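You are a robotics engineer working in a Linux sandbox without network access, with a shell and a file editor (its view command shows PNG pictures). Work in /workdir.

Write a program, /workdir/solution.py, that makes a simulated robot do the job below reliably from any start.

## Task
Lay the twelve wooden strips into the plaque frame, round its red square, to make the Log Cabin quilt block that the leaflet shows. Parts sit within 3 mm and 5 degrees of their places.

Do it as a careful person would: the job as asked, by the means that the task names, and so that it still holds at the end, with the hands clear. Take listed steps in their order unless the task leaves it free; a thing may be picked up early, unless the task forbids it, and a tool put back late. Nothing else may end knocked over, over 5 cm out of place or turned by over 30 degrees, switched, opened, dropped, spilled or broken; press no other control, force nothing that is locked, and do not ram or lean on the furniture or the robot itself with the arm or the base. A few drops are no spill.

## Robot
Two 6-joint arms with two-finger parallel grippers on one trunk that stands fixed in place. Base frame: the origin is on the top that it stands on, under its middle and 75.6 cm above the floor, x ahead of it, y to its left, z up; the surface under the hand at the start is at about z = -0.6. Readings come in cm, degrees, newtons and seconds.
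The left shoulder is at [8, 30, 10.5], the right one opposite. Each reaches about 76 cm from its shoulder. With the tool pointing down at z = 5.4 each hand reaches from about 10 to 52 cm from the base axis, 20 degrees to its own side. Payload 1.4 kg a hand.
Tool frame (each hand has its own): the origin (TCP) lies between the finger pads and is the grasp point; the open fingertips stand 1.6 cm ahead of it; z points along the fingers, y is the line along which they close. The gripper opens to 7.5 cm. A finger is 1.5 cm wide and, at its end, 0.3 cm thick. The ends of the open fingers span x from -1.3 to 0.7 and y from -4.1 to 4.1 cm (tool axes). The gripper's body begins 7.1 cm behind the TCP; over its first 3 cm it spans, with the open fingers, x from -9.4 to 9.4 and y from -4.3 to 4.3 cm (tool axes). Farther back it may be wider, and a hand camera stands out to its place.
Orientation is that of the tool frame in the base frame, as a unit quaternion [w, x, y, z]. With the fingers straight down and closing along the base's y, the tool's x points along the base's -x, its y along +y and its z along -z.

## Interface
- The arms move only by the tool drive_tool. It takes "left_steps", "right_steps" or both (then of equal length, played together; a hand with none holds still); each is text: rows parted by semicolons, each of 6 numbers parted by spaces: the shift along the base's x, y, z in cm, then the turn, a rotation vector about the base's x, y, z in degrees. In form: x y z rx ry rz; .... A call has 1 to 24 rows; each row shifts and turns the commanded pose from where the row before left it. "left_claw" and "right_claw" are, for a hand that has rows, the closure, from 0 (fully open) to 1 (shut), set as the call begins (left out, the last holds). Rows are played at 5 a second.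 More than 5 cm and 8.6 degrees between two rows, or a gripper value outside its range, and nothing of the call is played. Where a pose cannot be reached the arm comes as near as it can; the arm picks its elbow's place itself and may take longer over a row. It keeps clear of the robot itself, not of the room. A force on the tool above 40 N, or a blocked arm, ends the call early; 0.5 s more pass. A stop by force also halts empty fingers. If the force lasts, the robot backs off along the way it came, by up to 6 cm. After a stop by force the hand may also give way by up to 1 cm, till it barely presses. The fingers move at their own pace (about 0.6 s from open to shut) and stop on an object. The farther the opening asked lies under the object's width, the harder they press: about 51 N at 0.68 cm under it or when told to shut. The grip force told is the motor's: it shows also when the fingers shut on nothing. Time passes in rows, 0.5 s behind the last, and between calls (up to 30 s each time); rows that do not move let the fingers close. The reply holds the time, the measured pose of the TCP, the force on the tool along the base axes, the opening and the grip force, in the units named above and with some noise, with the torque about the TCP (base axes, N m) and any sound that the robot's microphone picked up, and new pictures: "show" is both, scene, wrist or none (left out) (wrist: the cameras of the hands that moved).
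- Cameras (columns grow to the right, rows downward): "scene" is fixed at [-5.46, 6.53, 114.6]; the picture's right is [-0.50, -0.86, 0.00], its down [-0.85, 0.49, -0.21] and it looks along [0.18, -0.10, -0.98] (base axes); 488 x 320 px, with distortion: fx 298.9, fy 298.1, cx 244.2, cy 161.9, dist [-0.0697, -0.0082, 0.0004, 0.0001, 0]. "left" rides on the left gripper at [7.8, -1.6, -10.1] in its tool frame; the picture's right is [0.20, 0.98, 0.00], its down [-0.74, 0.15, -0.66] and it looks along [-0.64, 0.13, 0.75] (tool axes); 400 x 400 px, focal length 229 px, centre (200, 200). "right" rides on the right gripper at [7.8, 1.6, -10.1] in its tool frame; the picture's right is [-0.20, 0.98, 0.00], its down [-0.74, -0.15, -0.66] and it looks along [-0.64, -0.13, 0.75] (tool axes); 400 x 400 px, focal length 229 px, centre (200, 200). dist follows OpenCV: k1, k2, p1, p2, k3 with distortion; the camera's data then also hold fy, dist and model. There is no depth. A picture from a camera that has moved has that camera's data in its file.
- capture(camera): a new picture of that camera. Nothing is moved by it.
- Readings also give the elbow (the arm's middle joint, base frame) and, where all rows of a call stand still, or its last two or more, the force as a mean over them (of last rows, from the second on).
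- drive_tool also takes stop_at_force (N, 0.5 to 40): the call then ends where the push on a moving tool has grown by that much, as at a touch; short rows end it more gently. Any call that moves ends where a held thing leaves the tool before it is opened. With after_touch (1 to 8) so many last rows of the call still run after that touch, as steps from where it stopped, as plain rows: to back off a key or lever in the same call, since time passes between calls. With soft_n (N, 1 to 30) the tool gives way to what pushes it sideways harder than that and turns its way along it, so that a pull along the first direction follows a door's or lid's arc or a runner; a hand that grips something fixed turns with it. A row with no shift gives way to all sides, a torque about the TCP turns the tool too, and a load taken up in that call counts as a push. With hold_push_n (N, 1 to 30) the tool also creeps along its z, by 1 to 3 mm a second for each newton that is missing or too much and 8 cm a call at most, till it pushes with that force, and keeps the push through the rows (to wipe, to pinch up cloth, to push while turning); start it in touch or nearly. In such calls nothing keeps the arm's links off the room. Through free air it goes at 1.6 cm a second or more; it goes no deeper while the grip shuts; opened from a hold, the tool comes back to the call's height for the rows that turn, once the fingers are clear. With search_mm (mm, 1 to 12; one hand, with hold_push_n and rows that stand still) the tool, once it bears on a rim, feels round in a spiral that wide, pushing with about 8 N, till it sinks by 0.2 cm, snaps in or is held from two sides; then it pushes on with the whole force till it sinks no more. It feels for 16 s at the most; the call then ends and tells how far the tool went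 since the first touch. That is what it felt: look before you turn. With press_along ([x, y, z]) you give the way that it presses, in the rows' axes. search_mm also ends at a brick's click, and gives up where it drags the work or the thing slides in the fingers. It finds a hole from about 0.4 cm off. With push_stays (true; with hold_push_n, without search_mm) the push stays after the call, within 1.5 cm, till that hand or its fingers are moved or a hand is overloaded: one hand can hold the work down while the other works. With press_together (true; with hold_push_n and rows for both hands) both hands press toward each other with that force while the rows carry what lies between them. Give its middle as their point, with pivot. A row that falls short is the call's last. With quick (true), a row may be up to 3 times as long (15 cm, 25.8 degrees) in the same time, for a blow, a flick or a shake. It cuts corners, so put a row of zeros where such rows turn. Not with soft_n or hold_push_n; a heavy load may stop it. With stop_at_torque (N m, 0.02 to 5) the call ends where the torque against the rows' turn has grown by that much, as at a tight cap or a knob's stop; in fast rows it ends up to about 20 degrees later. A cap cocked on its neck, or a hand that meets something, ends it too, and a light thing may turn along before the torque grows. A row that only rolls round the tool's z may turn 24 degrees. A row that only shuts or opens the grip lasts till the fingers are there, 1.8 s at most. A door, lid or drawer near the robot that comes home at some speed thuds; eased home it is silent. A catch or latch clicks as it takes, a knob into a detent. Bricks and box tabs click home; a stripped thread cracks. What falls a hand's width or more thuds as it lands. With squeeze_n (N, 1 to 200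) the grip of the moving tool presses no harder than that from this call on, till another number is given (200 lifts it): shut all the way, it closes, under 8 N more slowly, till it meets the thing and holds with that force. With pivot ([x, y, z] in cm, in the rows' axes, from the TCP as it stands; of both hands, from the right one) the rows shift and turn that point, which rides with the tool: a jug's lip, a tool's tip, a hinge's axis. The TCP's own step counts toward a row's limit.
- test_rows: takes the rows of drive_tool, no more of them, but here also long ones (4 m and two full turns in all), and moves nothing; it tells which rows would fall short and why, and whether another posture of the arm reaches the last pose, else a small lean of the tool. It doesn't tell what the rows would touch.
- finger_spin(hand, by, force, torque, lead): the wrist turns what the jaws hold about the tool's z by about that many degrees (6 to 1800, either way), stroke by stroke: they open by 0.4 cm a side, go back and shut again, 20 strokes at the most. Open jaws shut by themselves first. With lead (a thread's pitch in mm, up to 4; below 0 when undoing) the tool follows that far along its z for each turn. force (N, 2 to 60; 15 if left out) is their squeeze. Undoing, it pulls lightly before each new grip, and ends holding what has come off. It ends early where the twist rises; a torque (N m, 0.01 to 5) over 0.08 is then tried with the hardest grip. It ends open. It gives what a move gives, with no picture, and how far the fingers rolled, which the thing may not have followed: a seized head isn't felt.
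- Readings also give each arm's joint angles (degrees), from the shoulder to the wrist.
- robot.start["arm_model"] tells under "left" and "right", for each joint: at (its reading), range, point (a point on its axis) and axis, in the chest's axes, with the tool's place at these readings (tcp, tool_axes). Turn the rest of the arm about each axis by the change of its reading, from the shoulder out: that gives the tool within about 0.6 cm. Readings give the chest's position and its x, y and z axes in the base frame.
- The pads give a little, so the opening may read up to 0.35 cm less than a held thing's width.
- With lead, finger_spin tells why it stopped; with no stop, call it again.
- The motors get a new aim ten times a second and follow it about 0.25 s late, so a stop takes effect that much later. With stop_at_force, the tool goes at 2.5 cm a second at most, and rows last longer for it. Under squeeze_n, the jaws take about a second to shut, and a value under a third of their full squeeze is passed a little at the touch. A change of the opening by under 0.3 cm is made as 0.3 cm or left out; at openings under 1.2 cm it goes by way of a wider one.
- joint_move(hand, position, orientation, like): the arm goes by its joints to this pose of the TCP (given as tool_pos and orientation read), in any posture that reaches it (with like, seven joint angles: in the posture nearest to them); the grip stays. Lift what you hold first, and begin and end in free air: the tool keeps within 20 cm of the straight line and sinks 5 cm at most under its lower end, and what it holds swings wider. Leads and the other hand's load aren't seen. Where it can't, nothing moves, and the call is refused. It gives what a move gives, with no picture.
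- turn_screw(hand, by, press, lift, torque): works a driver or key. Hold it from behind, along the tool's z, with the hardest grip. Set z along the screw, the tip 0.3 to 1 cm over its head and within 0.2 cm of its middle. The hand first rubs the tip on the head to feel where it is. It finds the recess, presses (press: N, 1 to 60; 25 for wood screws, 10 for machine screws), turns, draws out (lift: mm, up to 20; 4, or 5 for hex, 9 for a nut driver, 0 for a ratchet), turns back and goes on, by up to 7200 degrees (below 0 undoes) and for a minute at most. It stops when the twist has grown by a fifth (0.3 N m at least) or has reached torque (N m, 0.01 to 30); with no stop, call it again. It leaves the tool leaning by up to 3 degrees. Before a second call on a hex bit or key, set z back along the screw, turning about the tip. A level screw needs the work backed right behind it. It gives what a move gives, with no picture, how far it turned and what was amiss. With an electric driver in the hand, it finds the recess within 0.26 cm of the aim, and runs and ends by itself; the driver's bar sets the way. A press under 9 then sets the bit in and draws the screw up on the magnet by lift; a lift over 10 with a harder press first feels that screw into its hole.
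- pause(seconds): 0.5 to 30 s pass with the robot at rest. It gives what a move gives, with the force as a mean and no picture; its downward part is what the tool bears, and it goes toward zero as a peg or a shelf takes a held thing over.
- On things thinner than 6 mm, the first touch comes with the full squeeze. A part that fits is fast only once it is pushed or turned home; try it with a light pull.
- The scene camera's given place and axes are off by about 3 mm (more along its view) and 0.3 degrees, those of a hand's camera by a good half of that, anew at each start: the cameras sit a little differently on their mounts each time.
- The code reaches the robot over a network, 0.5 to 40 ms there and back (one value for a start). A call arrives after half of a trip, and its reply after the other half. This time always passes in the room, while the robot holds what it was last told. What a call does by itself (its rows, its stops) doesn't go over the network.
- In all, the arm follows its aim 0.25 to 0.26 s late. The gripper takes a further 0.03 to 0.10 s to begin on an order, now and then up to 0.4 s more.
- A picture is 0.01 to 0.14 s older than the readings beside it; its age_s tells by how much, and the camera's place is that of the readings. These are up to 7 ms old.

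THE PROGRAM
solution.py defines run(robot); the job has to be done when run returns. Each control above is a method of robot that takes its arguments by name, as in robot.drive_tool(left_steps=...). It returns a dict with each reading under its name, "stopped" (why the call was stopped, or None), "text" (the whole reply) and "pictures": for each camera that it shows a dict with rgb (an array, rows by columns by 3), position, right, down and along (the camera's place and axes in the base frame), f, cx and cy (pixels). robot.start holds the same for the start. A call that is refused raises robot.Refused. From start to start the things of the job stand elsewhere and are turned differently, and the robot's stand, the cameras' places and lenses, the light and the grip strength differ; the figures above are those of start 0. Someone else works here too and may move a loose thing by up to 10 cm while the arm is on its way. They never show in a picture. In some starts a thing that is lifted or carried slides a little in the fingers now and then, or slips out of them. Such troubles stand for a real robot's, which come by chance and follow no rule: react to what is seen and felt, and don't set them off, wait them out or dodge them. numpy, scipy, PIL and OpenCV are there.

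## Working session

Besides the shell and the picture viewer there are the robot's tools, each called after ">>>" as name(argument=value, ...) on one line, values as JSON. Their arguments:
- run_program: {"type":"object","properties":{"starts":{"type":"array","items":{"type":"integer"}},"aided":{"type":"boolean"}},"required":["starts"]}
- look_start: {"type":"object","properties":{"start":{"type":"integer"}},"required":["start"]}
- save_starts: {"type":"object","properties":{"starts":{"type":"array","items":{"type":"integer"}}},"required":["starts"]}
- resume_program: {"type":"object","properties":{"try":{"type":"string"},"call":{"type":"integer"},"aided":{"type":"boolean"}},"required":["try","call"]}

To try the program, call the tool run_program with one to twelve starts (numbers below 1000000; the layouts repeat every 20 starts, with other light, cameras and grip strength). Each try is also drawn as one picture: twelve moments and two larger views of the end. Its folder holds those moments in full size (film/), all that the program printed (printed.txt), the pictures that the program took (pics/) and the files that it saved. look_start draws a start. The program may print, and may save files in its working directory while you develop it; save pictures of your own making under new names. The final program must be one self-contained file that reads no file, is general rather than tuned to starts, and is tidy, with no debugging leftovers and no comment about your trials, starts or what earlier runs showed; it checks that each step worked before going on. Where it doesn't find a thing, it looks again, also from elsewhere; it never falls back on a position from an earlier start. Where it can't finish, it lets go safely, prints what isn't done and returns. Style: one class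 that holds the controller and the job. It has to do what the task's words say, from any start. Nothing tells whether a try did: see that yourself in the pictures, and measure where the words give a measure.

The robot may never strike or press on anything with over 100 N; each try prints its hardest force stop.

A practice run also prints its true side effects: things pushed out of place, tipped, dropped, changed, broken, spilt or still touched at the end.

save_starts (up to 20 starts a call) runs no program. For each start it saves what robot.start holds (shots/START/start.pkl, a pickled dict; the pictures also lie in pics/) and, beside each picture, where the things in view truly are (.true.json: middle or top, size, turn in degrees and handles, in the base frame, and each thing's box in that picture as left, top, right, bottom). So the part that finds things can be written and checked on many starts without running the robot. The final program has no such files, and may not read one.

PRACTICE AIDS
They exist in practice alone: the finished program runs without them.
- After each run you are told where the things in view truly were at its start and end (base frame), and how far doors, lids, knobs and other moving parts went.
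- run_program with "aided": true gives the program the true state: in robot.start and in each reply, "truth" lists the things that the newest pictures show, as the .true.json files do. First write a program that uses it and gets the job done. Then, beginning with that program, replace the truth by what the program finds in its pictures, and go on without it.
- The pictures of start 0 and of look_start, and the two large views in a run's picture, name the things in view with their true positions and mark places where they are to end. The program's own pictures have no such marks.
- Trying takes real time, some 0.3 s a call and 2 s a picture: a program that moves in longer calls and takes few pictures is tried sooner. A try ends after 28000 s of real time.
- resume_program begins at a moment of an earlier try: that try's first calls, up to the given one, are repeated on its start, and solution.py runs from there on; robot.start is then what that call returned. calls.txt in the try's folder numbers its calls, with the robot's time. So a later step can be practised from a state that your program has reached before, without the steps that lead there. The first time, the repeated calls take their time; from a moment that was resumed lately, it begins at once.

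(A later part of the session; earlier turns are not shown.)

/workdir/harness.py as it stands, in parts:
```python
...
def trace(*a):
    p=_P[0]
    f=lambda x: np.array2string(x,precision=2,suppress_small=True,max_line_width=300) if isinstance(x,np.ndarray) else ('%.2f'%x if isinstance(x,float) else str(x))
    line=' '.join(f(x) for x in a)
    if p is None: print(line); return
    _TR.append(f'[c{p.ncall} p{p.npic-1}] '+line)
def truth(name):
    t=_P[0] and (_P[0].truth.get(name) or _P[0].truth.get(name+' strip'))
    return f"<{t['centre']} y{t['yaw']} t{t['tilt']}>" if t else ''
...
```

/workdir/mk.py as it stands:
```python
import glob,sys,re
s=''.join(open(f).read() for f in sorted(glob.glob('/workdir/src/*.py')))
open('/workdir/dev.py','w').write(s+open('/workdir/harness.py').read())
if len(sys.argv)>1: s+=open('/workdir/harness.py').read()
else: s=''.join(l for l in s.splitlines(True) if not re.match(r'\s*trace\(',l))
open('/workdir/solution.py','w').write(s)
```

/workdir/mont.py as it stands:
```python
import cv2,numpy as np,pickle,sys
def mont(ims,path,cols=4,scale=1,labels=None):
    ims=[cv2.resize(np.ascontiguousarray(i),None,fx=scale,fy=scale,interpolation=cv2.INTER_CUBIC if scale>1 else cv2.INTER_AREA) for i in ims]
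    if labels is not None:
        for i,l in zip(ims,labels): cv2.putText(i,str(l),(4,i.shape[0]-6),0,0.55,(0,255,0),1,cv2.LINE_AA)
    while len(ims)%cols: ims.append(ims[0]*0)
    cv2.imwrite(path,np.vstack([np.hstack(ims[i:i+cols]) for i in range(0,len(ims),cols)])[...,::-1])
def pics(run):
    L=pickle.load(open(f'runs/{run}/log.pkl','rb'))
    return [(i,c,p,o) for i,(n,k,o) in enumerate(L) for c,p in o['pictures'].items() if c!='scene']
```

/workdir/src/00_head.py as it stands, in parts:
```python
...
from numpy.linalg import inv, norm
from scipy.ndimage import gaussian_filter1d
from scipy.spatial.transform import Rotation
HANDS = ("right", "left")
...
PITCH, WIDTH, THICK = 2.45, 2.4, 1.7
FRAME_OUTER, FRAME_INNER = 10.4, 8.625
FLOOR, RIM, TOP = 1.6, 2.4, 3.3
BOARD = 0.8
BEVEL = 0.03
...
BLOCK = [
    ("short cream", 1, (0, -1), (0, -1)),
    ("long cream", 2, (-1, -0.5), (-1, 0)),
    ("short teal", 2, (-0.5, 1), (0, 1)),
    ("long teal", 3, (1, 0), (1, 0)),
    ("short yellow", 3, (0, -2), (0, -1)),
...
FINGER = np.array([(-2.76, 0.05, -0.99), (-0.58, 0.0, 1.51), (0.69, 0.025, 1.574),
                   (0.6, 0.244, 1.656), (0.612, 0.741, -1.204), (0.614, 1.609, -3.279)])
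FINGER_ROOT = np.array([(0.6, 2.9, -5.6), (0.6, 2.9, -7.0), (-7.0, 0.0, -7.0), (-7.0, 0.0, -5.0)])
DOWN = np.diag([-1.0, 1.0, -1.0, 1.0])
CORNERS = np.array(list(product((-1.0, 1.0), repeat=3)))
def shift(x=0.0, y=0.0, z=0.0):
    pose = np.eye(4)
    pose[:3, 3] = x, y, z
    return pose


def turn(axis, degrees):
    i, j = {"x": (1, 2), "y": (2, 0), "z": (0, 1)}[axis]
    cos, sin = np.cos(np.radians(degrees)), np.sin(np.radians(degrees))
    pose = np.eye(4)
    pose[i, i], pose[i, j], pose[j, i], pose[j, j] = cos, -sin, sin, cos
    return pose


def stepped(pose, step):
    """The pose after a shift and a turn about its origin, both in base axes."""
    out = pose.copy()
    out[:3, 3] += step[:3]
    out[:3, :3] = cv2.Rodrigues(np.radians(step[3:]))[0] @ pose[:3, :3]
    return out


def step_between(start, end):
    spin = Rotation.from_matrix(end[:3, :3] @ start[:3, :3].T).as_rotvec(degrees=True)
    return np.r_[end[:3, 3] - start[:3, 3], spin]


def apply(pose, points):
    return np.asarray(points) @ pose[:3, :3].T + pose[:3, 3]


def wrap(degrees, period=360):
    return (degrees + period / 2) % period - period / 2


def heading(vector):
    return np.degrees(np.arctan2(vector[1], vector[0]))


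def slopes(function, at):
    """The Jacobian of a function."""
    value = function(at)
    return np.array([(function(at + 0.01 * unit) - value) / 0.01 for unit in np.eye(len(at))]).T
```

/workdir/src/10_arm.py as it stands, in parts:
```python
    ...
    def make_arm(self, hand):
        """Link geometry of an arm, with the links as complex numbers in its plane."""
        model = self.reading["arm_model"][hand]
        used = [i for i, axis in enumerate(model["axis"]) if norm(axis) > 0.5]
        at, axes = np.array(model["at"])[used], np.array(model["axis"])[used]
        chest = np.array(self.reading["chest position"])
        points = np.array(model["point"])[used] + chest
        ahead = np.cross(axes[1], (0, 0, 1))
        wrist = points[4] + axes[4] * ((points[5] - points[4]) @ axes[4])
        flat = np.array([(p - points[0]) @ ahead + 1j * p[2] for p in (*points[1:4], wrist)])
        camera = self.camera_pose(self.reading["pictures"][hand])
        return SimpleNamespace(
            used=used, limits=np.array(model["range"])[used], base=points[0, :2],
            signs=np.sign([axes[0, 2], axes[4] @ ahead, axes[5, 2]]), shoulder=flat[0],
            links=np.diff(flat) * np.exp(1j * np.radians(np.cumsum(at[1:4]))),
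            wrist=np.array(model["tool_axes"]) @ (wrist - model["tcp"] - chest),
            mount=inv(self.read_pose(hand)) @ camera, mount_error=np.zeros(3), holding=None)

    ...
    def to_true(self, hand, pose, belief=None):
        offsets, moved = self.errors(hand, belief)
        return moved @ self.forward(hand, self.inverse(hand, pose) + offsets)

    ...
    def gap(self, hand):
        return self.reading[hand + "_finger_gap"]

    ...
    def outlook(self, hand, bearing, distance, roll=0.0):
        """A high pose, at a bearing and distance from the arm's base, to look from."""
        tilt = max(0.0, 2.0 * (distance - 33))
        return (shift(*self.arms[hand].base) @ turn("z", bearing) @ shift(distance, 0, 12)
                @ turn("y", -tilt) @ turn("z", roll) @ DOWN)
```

```bash
cd /workdir
cat > tools.py <<'E'
import pickle,glob,cv2,numpy as np,os,importlib,sys
from mont import mont
from types import SimpleNamespace
np.set_printoptions(precision=2,suppress=True,linewidth=200)
def load(run):
    d=run if os.path.isdir(run) else glob.glob(f'/workdir/runs/{run}')[0]
    L=pickle.load(open(d+'/log.pkl','rb'))
    files={c:sorted(glob.glob(f'{d}/pics/*_{c}.png'),key=lambda f:int(os.path.basename(f).split('_')[0])) for c in('left','right','scene')}
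    for n,k,o,st in L:
        for c,p in o['pictures'].items():
            f=files[c].pop(0); p['file']=f; p['rgb']=cv2.imread(f)[...,::-1].copy()
    return L
def shots(L):
    """(hand, capture reply, last reading, state, truth)"""
    out=[]; last=L[0][2]; T={}
    for n,k,o,st in L:
        for t in o.get('truth',[]): T.setdefault(t['name'],t)
    for n,k,o,st in L:
        if 'left_tool_pos' in o: last=o
        T=dict(T); T.update({t['name']:t for t in o.get('truth',[])})
        if n=='capture': out.append(SimpleNamespace(hand=k['camera'],reply=o,reading=last,state=st,truth=T,pic=o['pictures'][k['camera']],rgb=o['pictures'][k['camera']]['rgb']))
    return out
E
python3 - <<'E'
from tools import *
ims=[];lab=[]
for s,idx in [(10,[1,2]),(14,[2,7]),(15,[7,18]),(39,[7,17]),(5,[0,13]),(36,[9,16])]:
    S=shots(load(f'005_start{s}'))
    for i in idx: ims.append(S[i].rgb[:320]); lab.append(f'{s}/{i}')
mont(ims,'v/a.png',4,1.1,lab)
E
ls runs/005_start0/pics | head -12
```

```text
000_left.json
000_left.png
000_right.json
000_right.png
000_scene.json
000_scene.png
002_right.json
002_right.png
004_right.json
004_right.png
007_right.json
007_right.png
```

View /workdir/v/a.png

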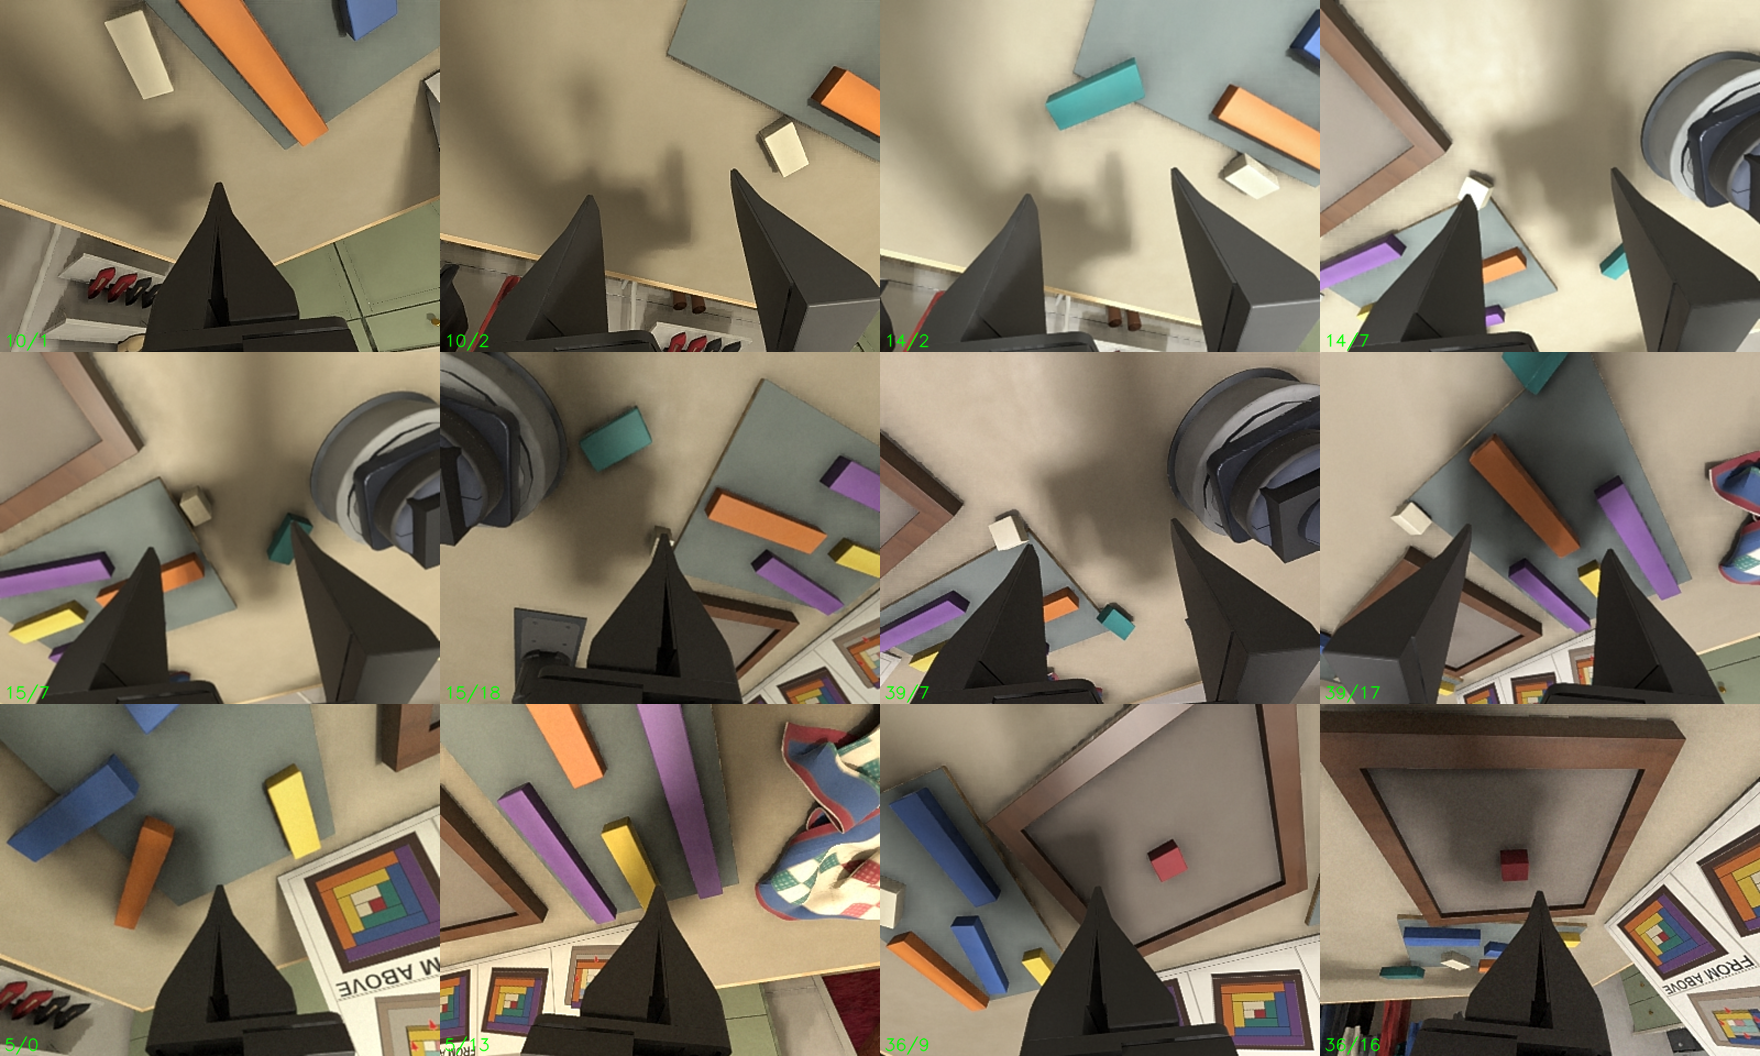

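```bash
cd /workdir; cat >> src/00_head.py <<'E'
def spread(deviations, pose=np.eye(4)):
    """The covariance of a step whose six deviations are given in a pose's axes."""
    axes = np.kron(np.eye(2), pose[:3, :3])
    return axes @ np.diag(np.square(deviations)) @ axes.T


def box_edges(half):
    corners = CORNERS * (np.asarray(half) - BEVEL)
    return np.array([corners[[i, i + bit]] for bit in (4, 2, 1) for i in range(8) if not i & bit])


def square_edges(half, height):
    corners = np.array([(1, 1, 1), (-1, 1, 1), (-1, -1, 1), (1, -1, 1)]) * (half, half, height)
    return np.stack([corners, np.roll(corners, 1, axis=0)], axis=1)


def sample(image, pixels):
    grid = pixels.astype(np.float32).reshape(len(pixels), -1, 2)
    values = cv2.remap(image, grid, None, cv2.INTER_LINEAR, borderMode=cv2.BORDER_REPLICATE)
    return values.reshape(pixels.shape[:-1] + image.shape[2:])


def ramp(value, zero, one):
    return np.clip((value - zero) / (one - zero), 0, 1)


E
sed -i 's/from scipy.ndimage import gaussian_filter1d/from scipy.ndimage import maximum_filter1d/' src/00_head.py
cat > src/05_init.py <<'E'
class LogCabin:
    def __init__(self, robot):
        self.robot = robot
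        self.reading = robot.start
        self.arms = {hand: self.make_arm(hand) for hand in HANDS}
        self.draws = np.random.default_rng(0).normal(size=(600, 6)) * np.linspace(0, 1.3, 600)[:, None]
        # The frame's x, y, z and heading, then each arm's joint offsets and base shift.
        self.belief = np.zeros(22)
        self.belief[2] = TABLE
        self.doubt = self.first_doubt()
        self.frame = None
        self.strips = [None] * len(BLOCK)

E
sed -i 's/^BOARD = 0.8/BOARD = 0.8\nTABLE = -0.6/' src/00_head.py
cat > src/20_see.py <<'E'
    # ------------------------------------------------------------ pictures

    @staticmethod
    def camera_pose(picture):
        pose = shift(*picture["position"])
        axes = np.array([picture["right"], picture["down"], picture["along"]]).T
        pose[:3, :3] = Rotation.from_matrix(axes).as_matrix()
        return pose

    def look(self, hand):
        picture = self.robot.capture(camera=hand)["pictures"][hand]
        rgb = np.asarray(picture["rgb"], np.float32)
        view = SimpleNamespace(
            hand=hand, rgb=rgb, focal=picture["f"], gap=self.gap(hand), tints={},
            centre=np.array([picture["cx"], picture["cy"]]) - 0.5,
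            read=self.camera_pose(picture) @ inv(self.arms[hand].mount),
            grain=float(np.median(norm(rgb[:160, 2:] - rgb[:160, :-2], axis=2))))
        self.place_view(view)
        return view

    def place_view(self, view):
        """Sets a view's true camera pose and masks the gripper out of it."""
        arm = self.arms[view.hand]
        view.tool = self.to_true(view.hand, view.read)
        view.camera = view.tool @ shift(*arm.mount_error) @ arm.mount
        hidden = np.zeros(view.rgb.shape[:2], np.uint8)
        for outline in (*self.fingers(np.vstack([FINGER, FINGER_ROOT]), view.gap), PALM):
            cv2.fillPoly(hidden, [self.project(view, apply(view.tool, outline)).round().astype(np.int32)], 1)
        hidden[[0, -1]] = hidden[:, [0, -1]] = 1
        view.hidden = cv2.dilate(hidden, np.ones((7, 7), np.uint8))

    @staticmethod
    def fingers(outline, gap):
        return [(outline + (0, gap / 2, 0)) * (1, side, 1) for side in (-1, 1)]

    @staticmethod
    def project(view, points):
        local = (points - view.camera[:3, 3]) @ view.camera[:3, :3]
        return local[..., :2] / np.maximum(local[..., 2:], 0.5) * view.focal + view.centre

    @staticmethod
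    def on_level(view, pixels, height):
        """The points at a height that pixels show."""
        rays = np.insert((pixels - view.centre) / view.focal, 2, 1.0, axis=-1) @ view.camera[:3, :3].T
        return view.camera[:3, 3] + rays * (height - view.camera[2, 3]) / np.minimum(rays[..., 2:], -0.05)

    def in_sight(self, view, points, boxes=()):
        seen = sample(view.hidden, self.project(view, points)) == 0
        for pose, half in boxes:
            local = apply(inv(pose), np.vstack([points, view.camera[:3, 3]]))
            local, rays = local[:-1], local[-1] - local[:-1] + 1e-9
            inner = np.asarray(half) - BEVEL - 0.01
            cuts = np.array([(-inner - local) / rays, (inner - local) / rays])
            seen &= np.maximum(cuts.min(axis=0).max(axis=1), 0) >= cuts.max(axis=0).min(axis=1)
        return seen

    def edge_points(self, view, pose, model, boxes):
        """Points on a model's visible edges, their normals in the picture and how a step moves them."""
        ends = apply(pose, model.edges)
        lengths = norm(np.diff(self.project(view, ends), axis=1)[:, 0], axis=1)
        counts = np.clip(lengths / model.spacing, 1, 60).astype(int)
        edge = np.repeat(np.arange(len(ends)), counts)
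        parts = np.concatenate([(np.arange(count) + 0.7) / (count + 0.4) for count in counts])
        runs = (ends[:, 1] - ends[:, 0])[edge]
        points = ends[edge, 0] + parts[:, None] * runs
        seen = self.in_sight(view, points, [(pose @ place, half) for place, half in model.boxes] + list(boxes))
        points, runs, edge = points[seen], runs[seen], edge[seen]
        pixels = self.project(view, points)
        moves = np.stack([self.project(view, points + 0.01 * unit) - pixels for unit in np.eye(3)], axis=2) / 0.01
        tangents = np.einsum("nij,nj->ni", moves, runs)
        tangents /= norm(tangents, axis=1, keepdims=True) + 1e-9
        normals = tangents[:, ::-1] * (-1, 1)
        normals *= np.sign(np.sum(normals * (pixels - self.project(view, pose[:3, 3])), axis=1, keepdims=True))
        slide = np.einsum("nij,ni->nj", moves, normals)
        slope = np.hstack([slide, np.radians(np.cross(points - pose[:3, 3], slide))])
        return SimpleNamespace(pixels=pixels, normals=normals, tangents=tangents, slope=slope, edge=edge)

    def edge_peaks(self, view, pose, model, marks, reach):
        """For each edge point, the offsets and strengths of the picture's edges along its normal."""
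        offsets = np.arange(-reach - 2, reach + 2.1, 0.5)
        line = marks.pixels[:, None] + marks.normals[:, None] * offsets[:, None]
        profile = sum(sample(view.rgb, line + aside * marks.tangents[:, None]) for aside in (-1.5, -0.5, 0.5, 1.5)) / 4
        rise = norm(profile[:, 3:] - profile[:, :-3], axis=2) + 1e-3
        before, peak, after = rise[:, :-2], rise[:, 1:-1], rise[:, 2:]
        strength = (ramp(peak, 1 + 0.7 * view.grain, 7 + 2 * view.grain) * (peak > before) * (peak >= after)
                    * (peak / maximum_filter1d(peak, 11, axis=1)))
        offsets = offsets[1:-4] + 0.75 + np.clip(0.25 * (before - after) / (before - 2 * peak + after - 1e-6), -0.3, 0.3)
        if model.colour:
            tint = sample(self.tint(view, model.colour), line)
            tint = np.pad(tint, ((0, 0), (2, 2)), "edge")
            inside, outside = tint[:, :-9], tint[:, 9:]
            corners = self.project(view, apply(pose, model.edges.reshape(-1, 3)))
            outline = (marks.normals @ corners.T).max(axis=1) < np.sum(marks.normals * marks.pixels, axis=1) + 2
            strength *= np.where(outline[:, None], (0.2 + 0.8 * inside) * (1 - model.contrast * outside),
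                                 0.2 + 0.8 * np.minimum(inside, outside))
        best = np.argsort(-strength, axis=1)[:, :2 + int(reach) // 6]
        return np.take_along_axis(offsets, best, axis=1), np.take_along_axis(strength, best, axis=1)

    def align(self, view, model, guess, doubt, boxes=(), start=None):
        """Fits a model's edges to a picture, from a guessed pose with a covariance."""
        pose, search, weight = guess if start is None else start, doubt, inv(doubt)
        for limit in (40, 7, 3):
            marks = self.edge_points(view, pose, model, boxes)
            slope = marks.slope
            if len(slope) < 10:
                return None
            width = 2.2 * np.sqrt(np.percentile(np.sum(slope @ search * slope, axis=1), 90))
            search = search * min(1, limit / width) ** 2
            reach = int(np.clip(width, 3, limit))
            offsets, strength = self.edge_peaks(view, pose, model, marks, reach)
            made = step_between(guess, pose)

            def match(steps, blur):
                misses = offsets - (steps @ slope.T)[..., None]
                likeness = strength * np.exp(-0.5 * np.square(misses / blur, dtype=np.float32))
                best = likeness.argmax(axis=2)[..., None]
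                likeness = np.take_along_axis(likeness, best, axis=2)[..., 0]
                cost = 0.5 * np.sum((steps + made) @ weight * (steps + made), axis=1)
                return likeness, np.take_along_axis(misses, best, axis=2)[..., 0], likeness.sum(axis=1) - cost

            steps = self.draws[::1 if reach > 7 else 10] @ np.linalg.cholesky(search).T
            steps = steps[np.argsort(-match(steps, max(1, reach / 8))[2])[:4 + reach // 2]]
            for blur in np.geomspace(max(1.2, reach / 7), 0.8, 10):
                likeness, misses, scores = match(steps, blur)
                pull = (likeness * misses) @ slope / blur ** 2 - (steps + made) @ weight
                firmness = (slope.T * likeness[:, None]) @ slope / blur ** 2
                steps = steps + np.linalg.solve(firmness + weight, pull[..., None])[..., 0]
            best = scores.argmax()
            pose = stepped(pose, steps[best])
        return SimpleNamespace(pose=pose, firmness=firmness[best], doubt=inv(firmness[best] + weight),
                               score=scores[best], share=likeness[best].mean(), count=len(slope),
                               likeness=likeness[best], marks=marks)

    @staticmethod
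    def tint(view, colour):
        """How much each pixel has a colour, from 0 to 1."""
        if colour not in view.tints:
            hue, saturation, _ = cv2.split(cv2.cvtColor(cv2.GaussianBlur(view.rgb, (0, 0), 0.8) + 4, cv2.COLOR_RGB2HSV))
            middle, width, low, high = COLOURS[colour]
            view.tints[colour] = (ramp(abs(wrap(hue - middle)), width + 3, width - 3) * ramp(saturation, low - 0.04, low + 0.04)
                                  * ramp(saturation, high + 0.04, high - 0.04))
        return view.tints[colour]

    def blobs(self, view, mask, least=25):
        """The outlines of a mask's patches, largest first."""
        mask = cv2.morphologyEx((mask & (view.hidden == 0)).astype(np.uint8), cv2.MORPH_OPEN, np.ones((3, 3), np.uint8))
        outlines = cv2.findContours(mask, cv2.RETR_EXTERNAL, cv2.CHAIN_APPROX_NONE)[0]
        return [outline[:, 0] for outline in sorted(outlines, key=cv2.contourArea, reverse=True)
                if cv2.contourArea(outline) >= least]

E
cat > src/30_frame.py <<'E'
    # ------------------------------------------- calibration and the frame

    def first_doubt(self):
        """The joints may be degrees off, but so that the fingertips are only millimetres off."""
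        doubt = np.diag(np.square([30, 30, 0.4, 45] + 2 * ([3.0] * 6 + [0.25] * 3)))
        weight = inv(doubt)
        for hand, bearing in product(HANDS, (-30, 30)):
            pose = self.outlook(hand, bearing, 30)
            slope = slopes(lambda belief: self.to_true(hand, pose, belief)[:3, 3], self.belief)
            weight += slope.T @ slope / 0.8 ** 2
        return inv(weight)

    def fit_mount(self, view):
        """Measures how the camera sits on its mount, from the outline of the open fingers."""
        edges = np.vstack([np.stack([finger[:-1], finger[1:]], axis=1) for finger in self.fingers(FINGER, view.gap)])
        model = SimpleNamespace(edges=edges, boxes=[], colour=None, spacing=3)
        bare = SimpleNamespace(**{**vars(view), "hidden": 0 * view.hidden})
        fit = self.align(bare, model, view.tool, spread([0.15, 0.15, 0.3, 0.01, 0.01, 0.01], view.camera))
        trace("mount", view.hand, fit and fit.share, fit and (inv(view.tool) @ fit.pose)[:3, 3])
        if fit is None or fit.share < 0.7:
            return False
        self.arms[view.hand].mount_error -= (inv(view.tool) @ fit.pose)[:3, 3]
        self.place_view(view)
        return True

    @staticmethod
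    def frame_model():
        wall = (FRAME_OUTER - FRAME_INNER) / 2
        red = np.array([WIDTH / 2, WIDTH / 2, THICK / 2])
        edges = [square_edges(FRAME_OUTER, RIM), square_edges(FRAME_INNER, RIM), square_edges(FRAME_INNER, FLOOR + BEVEL),
                 box_edges(red) + (0, 0, FLOOR + THICK / 2)]
        boxes = [(turn("z", 90 * side) @ shift(FRAME_INNER + wall, 0, RIM / 2), (wall, FRAME_OUTER, RIM / 2)) for side in range(4)]
        boxes += [(shift(z=FLOOR / 2), (FRAME_OUTER, FRAME_OUTER, FLOOR / 2)), (shift(z=FLOOR + THICK / 2), red)]
        return SimpleNamespace(edges=np.vstack(edges), boxes=boxes, colour=None, spacing=6)

    def believed_frame(self, belief=None):
        belief = self.belief if belief is None else belief
        return shift(*belief[:3]) @ turn("z", belief[3])

    def frame_slope(self, view):
        """How the frame's pose in a view changes with the belief."""
        def seen(belief):
            pose = view.tool @ inv(self.to_true(view.hand, view.read, belief)) @ self.believed_frame(belief)
            return step_between(self.believed_frame(), pose)
        return slopes(seen, self.belief)

    def see_frame(self, view, search=True):
        """Measures the frame in a view, where it was or wherever its red square shows, and learns from that."""
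        model, boxes = self.frame_model(), self.strip_boxes()
        loose = [0, 1, 3]
        self.doubt[loose, loose] += np.square([0.1, 0.1, 0.4])
        fit = None
        if self.frame is not None:
            slope = self.frame_slope(view)
            fit = self.align(view, model, self.believed_frame(), 2 * (slope @ self.doubt @ slope.T + spread(PLAY)), boxes)
        if not self.frame_holds(view, fit):
            fit = self.search_frame(view, model) if search else None
            if fit is None:
                return None
            self.belief[loose] = *fit.pose[:2, 3], heading(fit.pose[:, 0])
            self.doubt[loose, loose] += np.square([10, 10, 30])
        self.learn(view, fit)
        return fit

    def frame_holds(self, view, fit):
        if fit is None or fit.count < 60 or fit.share < 0.6:
            return False
        red = apply(fit.pose, CORNERS * (0.6, 0.6, 0) + (0, 0, TOP))
        red = red[self.in_sight(view, red, self.strip_boxes())]
        return len(red) == 0 or sample(self.tint(view, "red"), self.project(view, red)).mean() > 0.4

    def search_frame(self, view, model):
        best = None
        for outline in self.blobs(view, self.tint(view, "red") > 0.5, 120)[:4]:
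            points = self.on_level(view, outline, self.belief[2] + TOP - 0.6)
            middle = (points.min(axis=0) + points.max(axis=0)) / 2
            if not 1.2 < norm(points - middle, axis=1).max() < 3.5:
                continue
            ray = (middle - view.camera[:3, 3]) / norm(middle - view.camera[:3, 3])
            slope = self.frame_slope(view)[3:5]
            lean = np.sqrt(np.trace(slope @ self.doubt @ slope.T)) * 0.7 + 0.5
            doubt = spread([0.35, 0.35, 0.35, lean, lean, 7])
            doubt[:3, :3] += np.outer(ray, ray) * (0.3 * lean) ** 2
            for angle in range(-36, 45, 18):
                fit = self.align(view, model, shift(*middle[:2], self.belief[2]) @ turn("z", self.belief[3] + angle), doubt)
                if self.frame_holds(view, fit) and fit.count > 150 and (best is None or fit.score > best.score):
                    best = fit
        return best

    def learn(self, view, fit):
        """Kalman update of the belief from the frame's pose in a view."""
        in_tool = inv(view.tool) @ fit.pose
        noise = inv(fit.firmness + 1e-4 * np.eye(6)) + spread(PLAY)
        before = self.belief
        for _ in range(2):
            slope = self.frame_slope(view)
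            gain = self.doubt @ slope.T @ inv(slope @ self.doubt @ slope.T + noise)
            miss = step_between(self.believed_frame(), view.tool @ in_tool)
            self.belief = before + gain @ (miss + slope @ (self.belief - before))
            self.place_view(view)
        self.doubt = self.doubt - gain @ slope @ self.doubt
        self.doubt = (self.doubt + self.doubt.T) / 2
        self.frame = view.tool @ in_tool

    def strip_boxes(self, but=None):
        return []

E
python3 - <<'E'
s=open('/workdir/src/00_head.py').read()
s=s.replace('''DOWN = np.diag''','''PALM = np.array([(0.0, -12.0, -5.7), (0.0, 12.0, -5.7), (-3.0, 12.0, -10.0), (-3.0, -12.0, -10.0)])
PLAY = [0.12, 0.12, 0.15, 0.2, 0.2, 0.3]

# Hue, its tolerance, least and most saturation.
COLOURS = {"red": (355, 12, 0.3, 2)}

DOWN = np.diag''')
open('/workdir/src/00_head.py','w').write(s)
E
cat >> tools.py <<'E'
def job_for(L):
    import dev
    j=dev.LogCabin(SimpleNamespace(start=L[0][2])); return j
def view_of(j,s,restore=False):
    import copy
    if restore: vars(j).update(copy.deepcopy(s.state))
    j.reading=s.reading; j.robot=SimpleNamespace(capture=lambda camera:s.reply); return j.look(s.hand)
def draw(j,v,fits,scale=2,mask=True):
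    im=cv2.resize(v.rgb.clip(0,255).astype(np.uint8),None,fx=scale,fy=scale,interpolation=cv2.INTER_CUBIC)
    if mask:
        cs=cv2.findContours(cv2.resize(1-v.hidden,None,fx=scale,fy=scale,interpolation=0),cv2.RETR_LIST,cv2.CHAIN_APPROX_NONE)[0]; cv2.drawContours(im,cs,-1,(0,255,255),1)
    for f in fits:
        if f is None: continue
        for u,l in zip(f.marks.pixels,f.likeness): cv2.circle(im,tuple(((u+.5)*scale-.5).round().astype(int).tolist()),1,(0,255,0) if l>.5 else (255,0,0),-1)
    return im
SURVEY=[0,22,5,26,8,29,10,14,15,36,17,39]
E
python3 mk.py dbg; cat > t1.py <<'E'
from tools import *; from dev import *; import time,dev
dev.trace=lambda *a:None
ims=[];lab=[];out={}
for s in SURVEY:
    L=load(f'005_start{s}'); S=shots(L); j=job_for(L); line=''
    for i in (2,4,7,15,17,20):
        j.arms[S[i].hand].mount_error=np.zeros(3); ok=j.fit_mount(view_of(j,S[i])); line+=str(j.arms[S[i].hand].mount_error)
    print(s,line); line=''; t=time.time()
    for i in (9,8,10,11,6,16,15):
        v=view_of(j,S[i]); f=j.see_frame(v); line+=f' {i}:'+(f'{f.share:.2f}/{f.count}' if f else 'None')
        if s in(14,39) and i in(9,10,16): ims.append(draw(j,v,[f],1.5)); lab.append(f'{s}/{i}')
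    T=S[0].truth['plaque frame']; print('  ',line,j.belief[:4]-np.r_[T['centre'][:2],T['foot_top_z'][0],wrap(T['yaw'],90)],'%.1f'%(time.time()-t))
    out[s]=(j.belief,j.doubt,j.frame,j.arms)
ims[2]=draw(j,view_of(j,S[2]),[],1.5)
pickle.dump(out,open('cals.pkl','wb'))
mont(ims,'v/a.png',3,1,lab)
E
python3 t1.py
```

```text
0 [ 0.08 -0.04  0.01][ 0.08 -0.04  0.01][ 0.08 -0.04  0.04][ 0.13 -0.06 -0.22][ 0.12 -0.05 -0.22][ 0.13 -0.05 -0.23]
    9:0.94/327 8:0.93/335 10:0.83/239 11:0.86/116 6:0.91/180 16:0.91/205 15:0.90/193 [-0.1   0.06  0.08 -0.62] 0.4
22 [ 0.04  0.09 -0.34][ 0.05  0.1  -0.34][ 0.04  0.1  -0.33][ 0.09 -0.09 -0.22][ 0.09 -0.09 -0.21][ 0.09 -0.09 -0.21]
    9:0.90/307 8:0.90/178 10:0.91/229 11:0.97/322 6:0.92/160 16:0.87/283 15:0.84/226 [-0.23  0.08  0.04  0.62] 0.4
5 [ 0.04 -0.06 -0.19][ 0.04 -0.06 -0.19][ 0.04 -0.06 -0.15][ 0.09  0.12 -0.03][ 0.1   0.12 -0.05][ 0.1   0.12 -0.04]
    9:0.90/261 8:0.90/109 10:0.88/171 11:0.97/303 6:0.91/145 16:0.91/284 15:0.84/217 [-0.14 -0.05  0.11 -0.86] 0.3
26 [-0.22 -0.04 -0.11][-0.22 -0.04 -0.1 ][-0.21 -0.04 -0.08][-0.24  0.02  0.19][-0.22  0.01  0.15][-0.23  0.02  0.18]
    9:0.79/254 8:0.78/111 10:0.88/145 11:0.89/333 6:0.86/119 16:0.88/266 15:0.84/239 [-0.34 -0.25  0.02 -0.37] 0.3
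8 [ 0.02 -0.1  -0.34][ 0.02 -0.1  -0.33][ 0.02 -0.1  -0.32][-0.13  0.05  0.29][-0.12  0.05  0.26][-0.12  0.05  0.29]
    9:0.94/315 8:0.89/183 10:0.93/235 11:0.96/278 6:0.92/178 16:0.92/251 15:0.92/261 [-0.99 -0.28  0.05 -0.54] 0.4
29 [ 0.08  0.16 -0.11][ 0.08  0.16 -0.1 ][ 0.07  0.16 -0.08][-0.05 -0.07  0.09][-0.05 -0.07  0.1 ][-0.05 -0.07  0.1 ]
    9:0.86/273 8:0.96/193 10:0.87/343 11:0.88/209 6:0.95/187 16:0.92/179 15:0.85/168 [-0.02  0.03 -0.1  -0.51] 0.3
10 [-0.09 -0.02  0.13][-0.07 -0.02  0.1 ][-0.08 -0.02  0.12][-0.02 -0.1   0.24][-0.04 -0.1   0.24][-0.03 -0.1   0.27]
    9:0.92/273 8:0.93/156 10:0.88/252 11:0.94/303 6:0.93/158 16:0.84/190 15:0.83/159 [ 0.19  0.03 -0.28  0.41] 0.4
14 [-0.23 -0.02  0.28][-0.25 -0.02  0.32][-0.23 -0.02  0.3 ][ 0.23 -0.16 -0.27][ 0.22 -0.16 -0.26][ 0.2  -0.15 -0.23]
    9:0.94/347 8:0.92/212 10:0.93/289 11:0.91/239 6:0.90/207 16:0.94/200 15:0.93/211 [-0.6  -0.16 -0.06 -0.85] 0.4
15 [-0.03 -0.1   0.1 ][-0.02 -0.09  0.08][-0.02 -0.09  0.12][-0.1  -0.2   0.22][-0.1  -0.2   0.22][-0.1  -0.2   0.22]
    9:0.87/302 8:0.90/299 10:0.87/285 11:0.87/128 6:0.84/251 16:0.90/197 15:0.93/185 [-0.38  0.1  -0.23  0.24] 0.4
36 [-0.16 -0.02  0.27][-0.16 -0.02  0.28][-0.16 -0.02  0.29][ 0.45 -0.06 -0.11][ 0.43 -0.05 -0.09][ 0.43 -0.05 -0.08]
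    9:0.90/289 8:0.93/148 10:0.89/171 11:0.96/322 6:0.89/148 16:0.94/328 15:0.92/267 [ 0.76  0.08 -0.13  0.16] 0.4
17 [ 0.   -0.08 -0.02][ 0.   -0.09 -0.02][ 0.01 -0.08 -0.  ][0.05 0.01 0.24][0.05 0.01 0.24][0.04 0.01 0.24]
    9:0.94/314 8:0.78/222 10:0.85/248 11:0.97/203 6:0.83/192 16:0.82/280 15:0.82/259 [-0.05 -0.01 -0.2   0.09] 0.4
39 [-0.24 -0.07  0.1 ][-0.25 -0.07  0.12][-0.25 -0.07  0.12][ 0.1  -0.09  0.23][ 0.1  -0.09  0.23][ 0.1  -0.09  0.22]
    9:0.92/311 8:0.94/204 10:0.90/295 11:0.92/251 6:0.92/220 16:0.89/235 15:0.90/217 [1.01 0.35 0.06 0.28] 0.4
```

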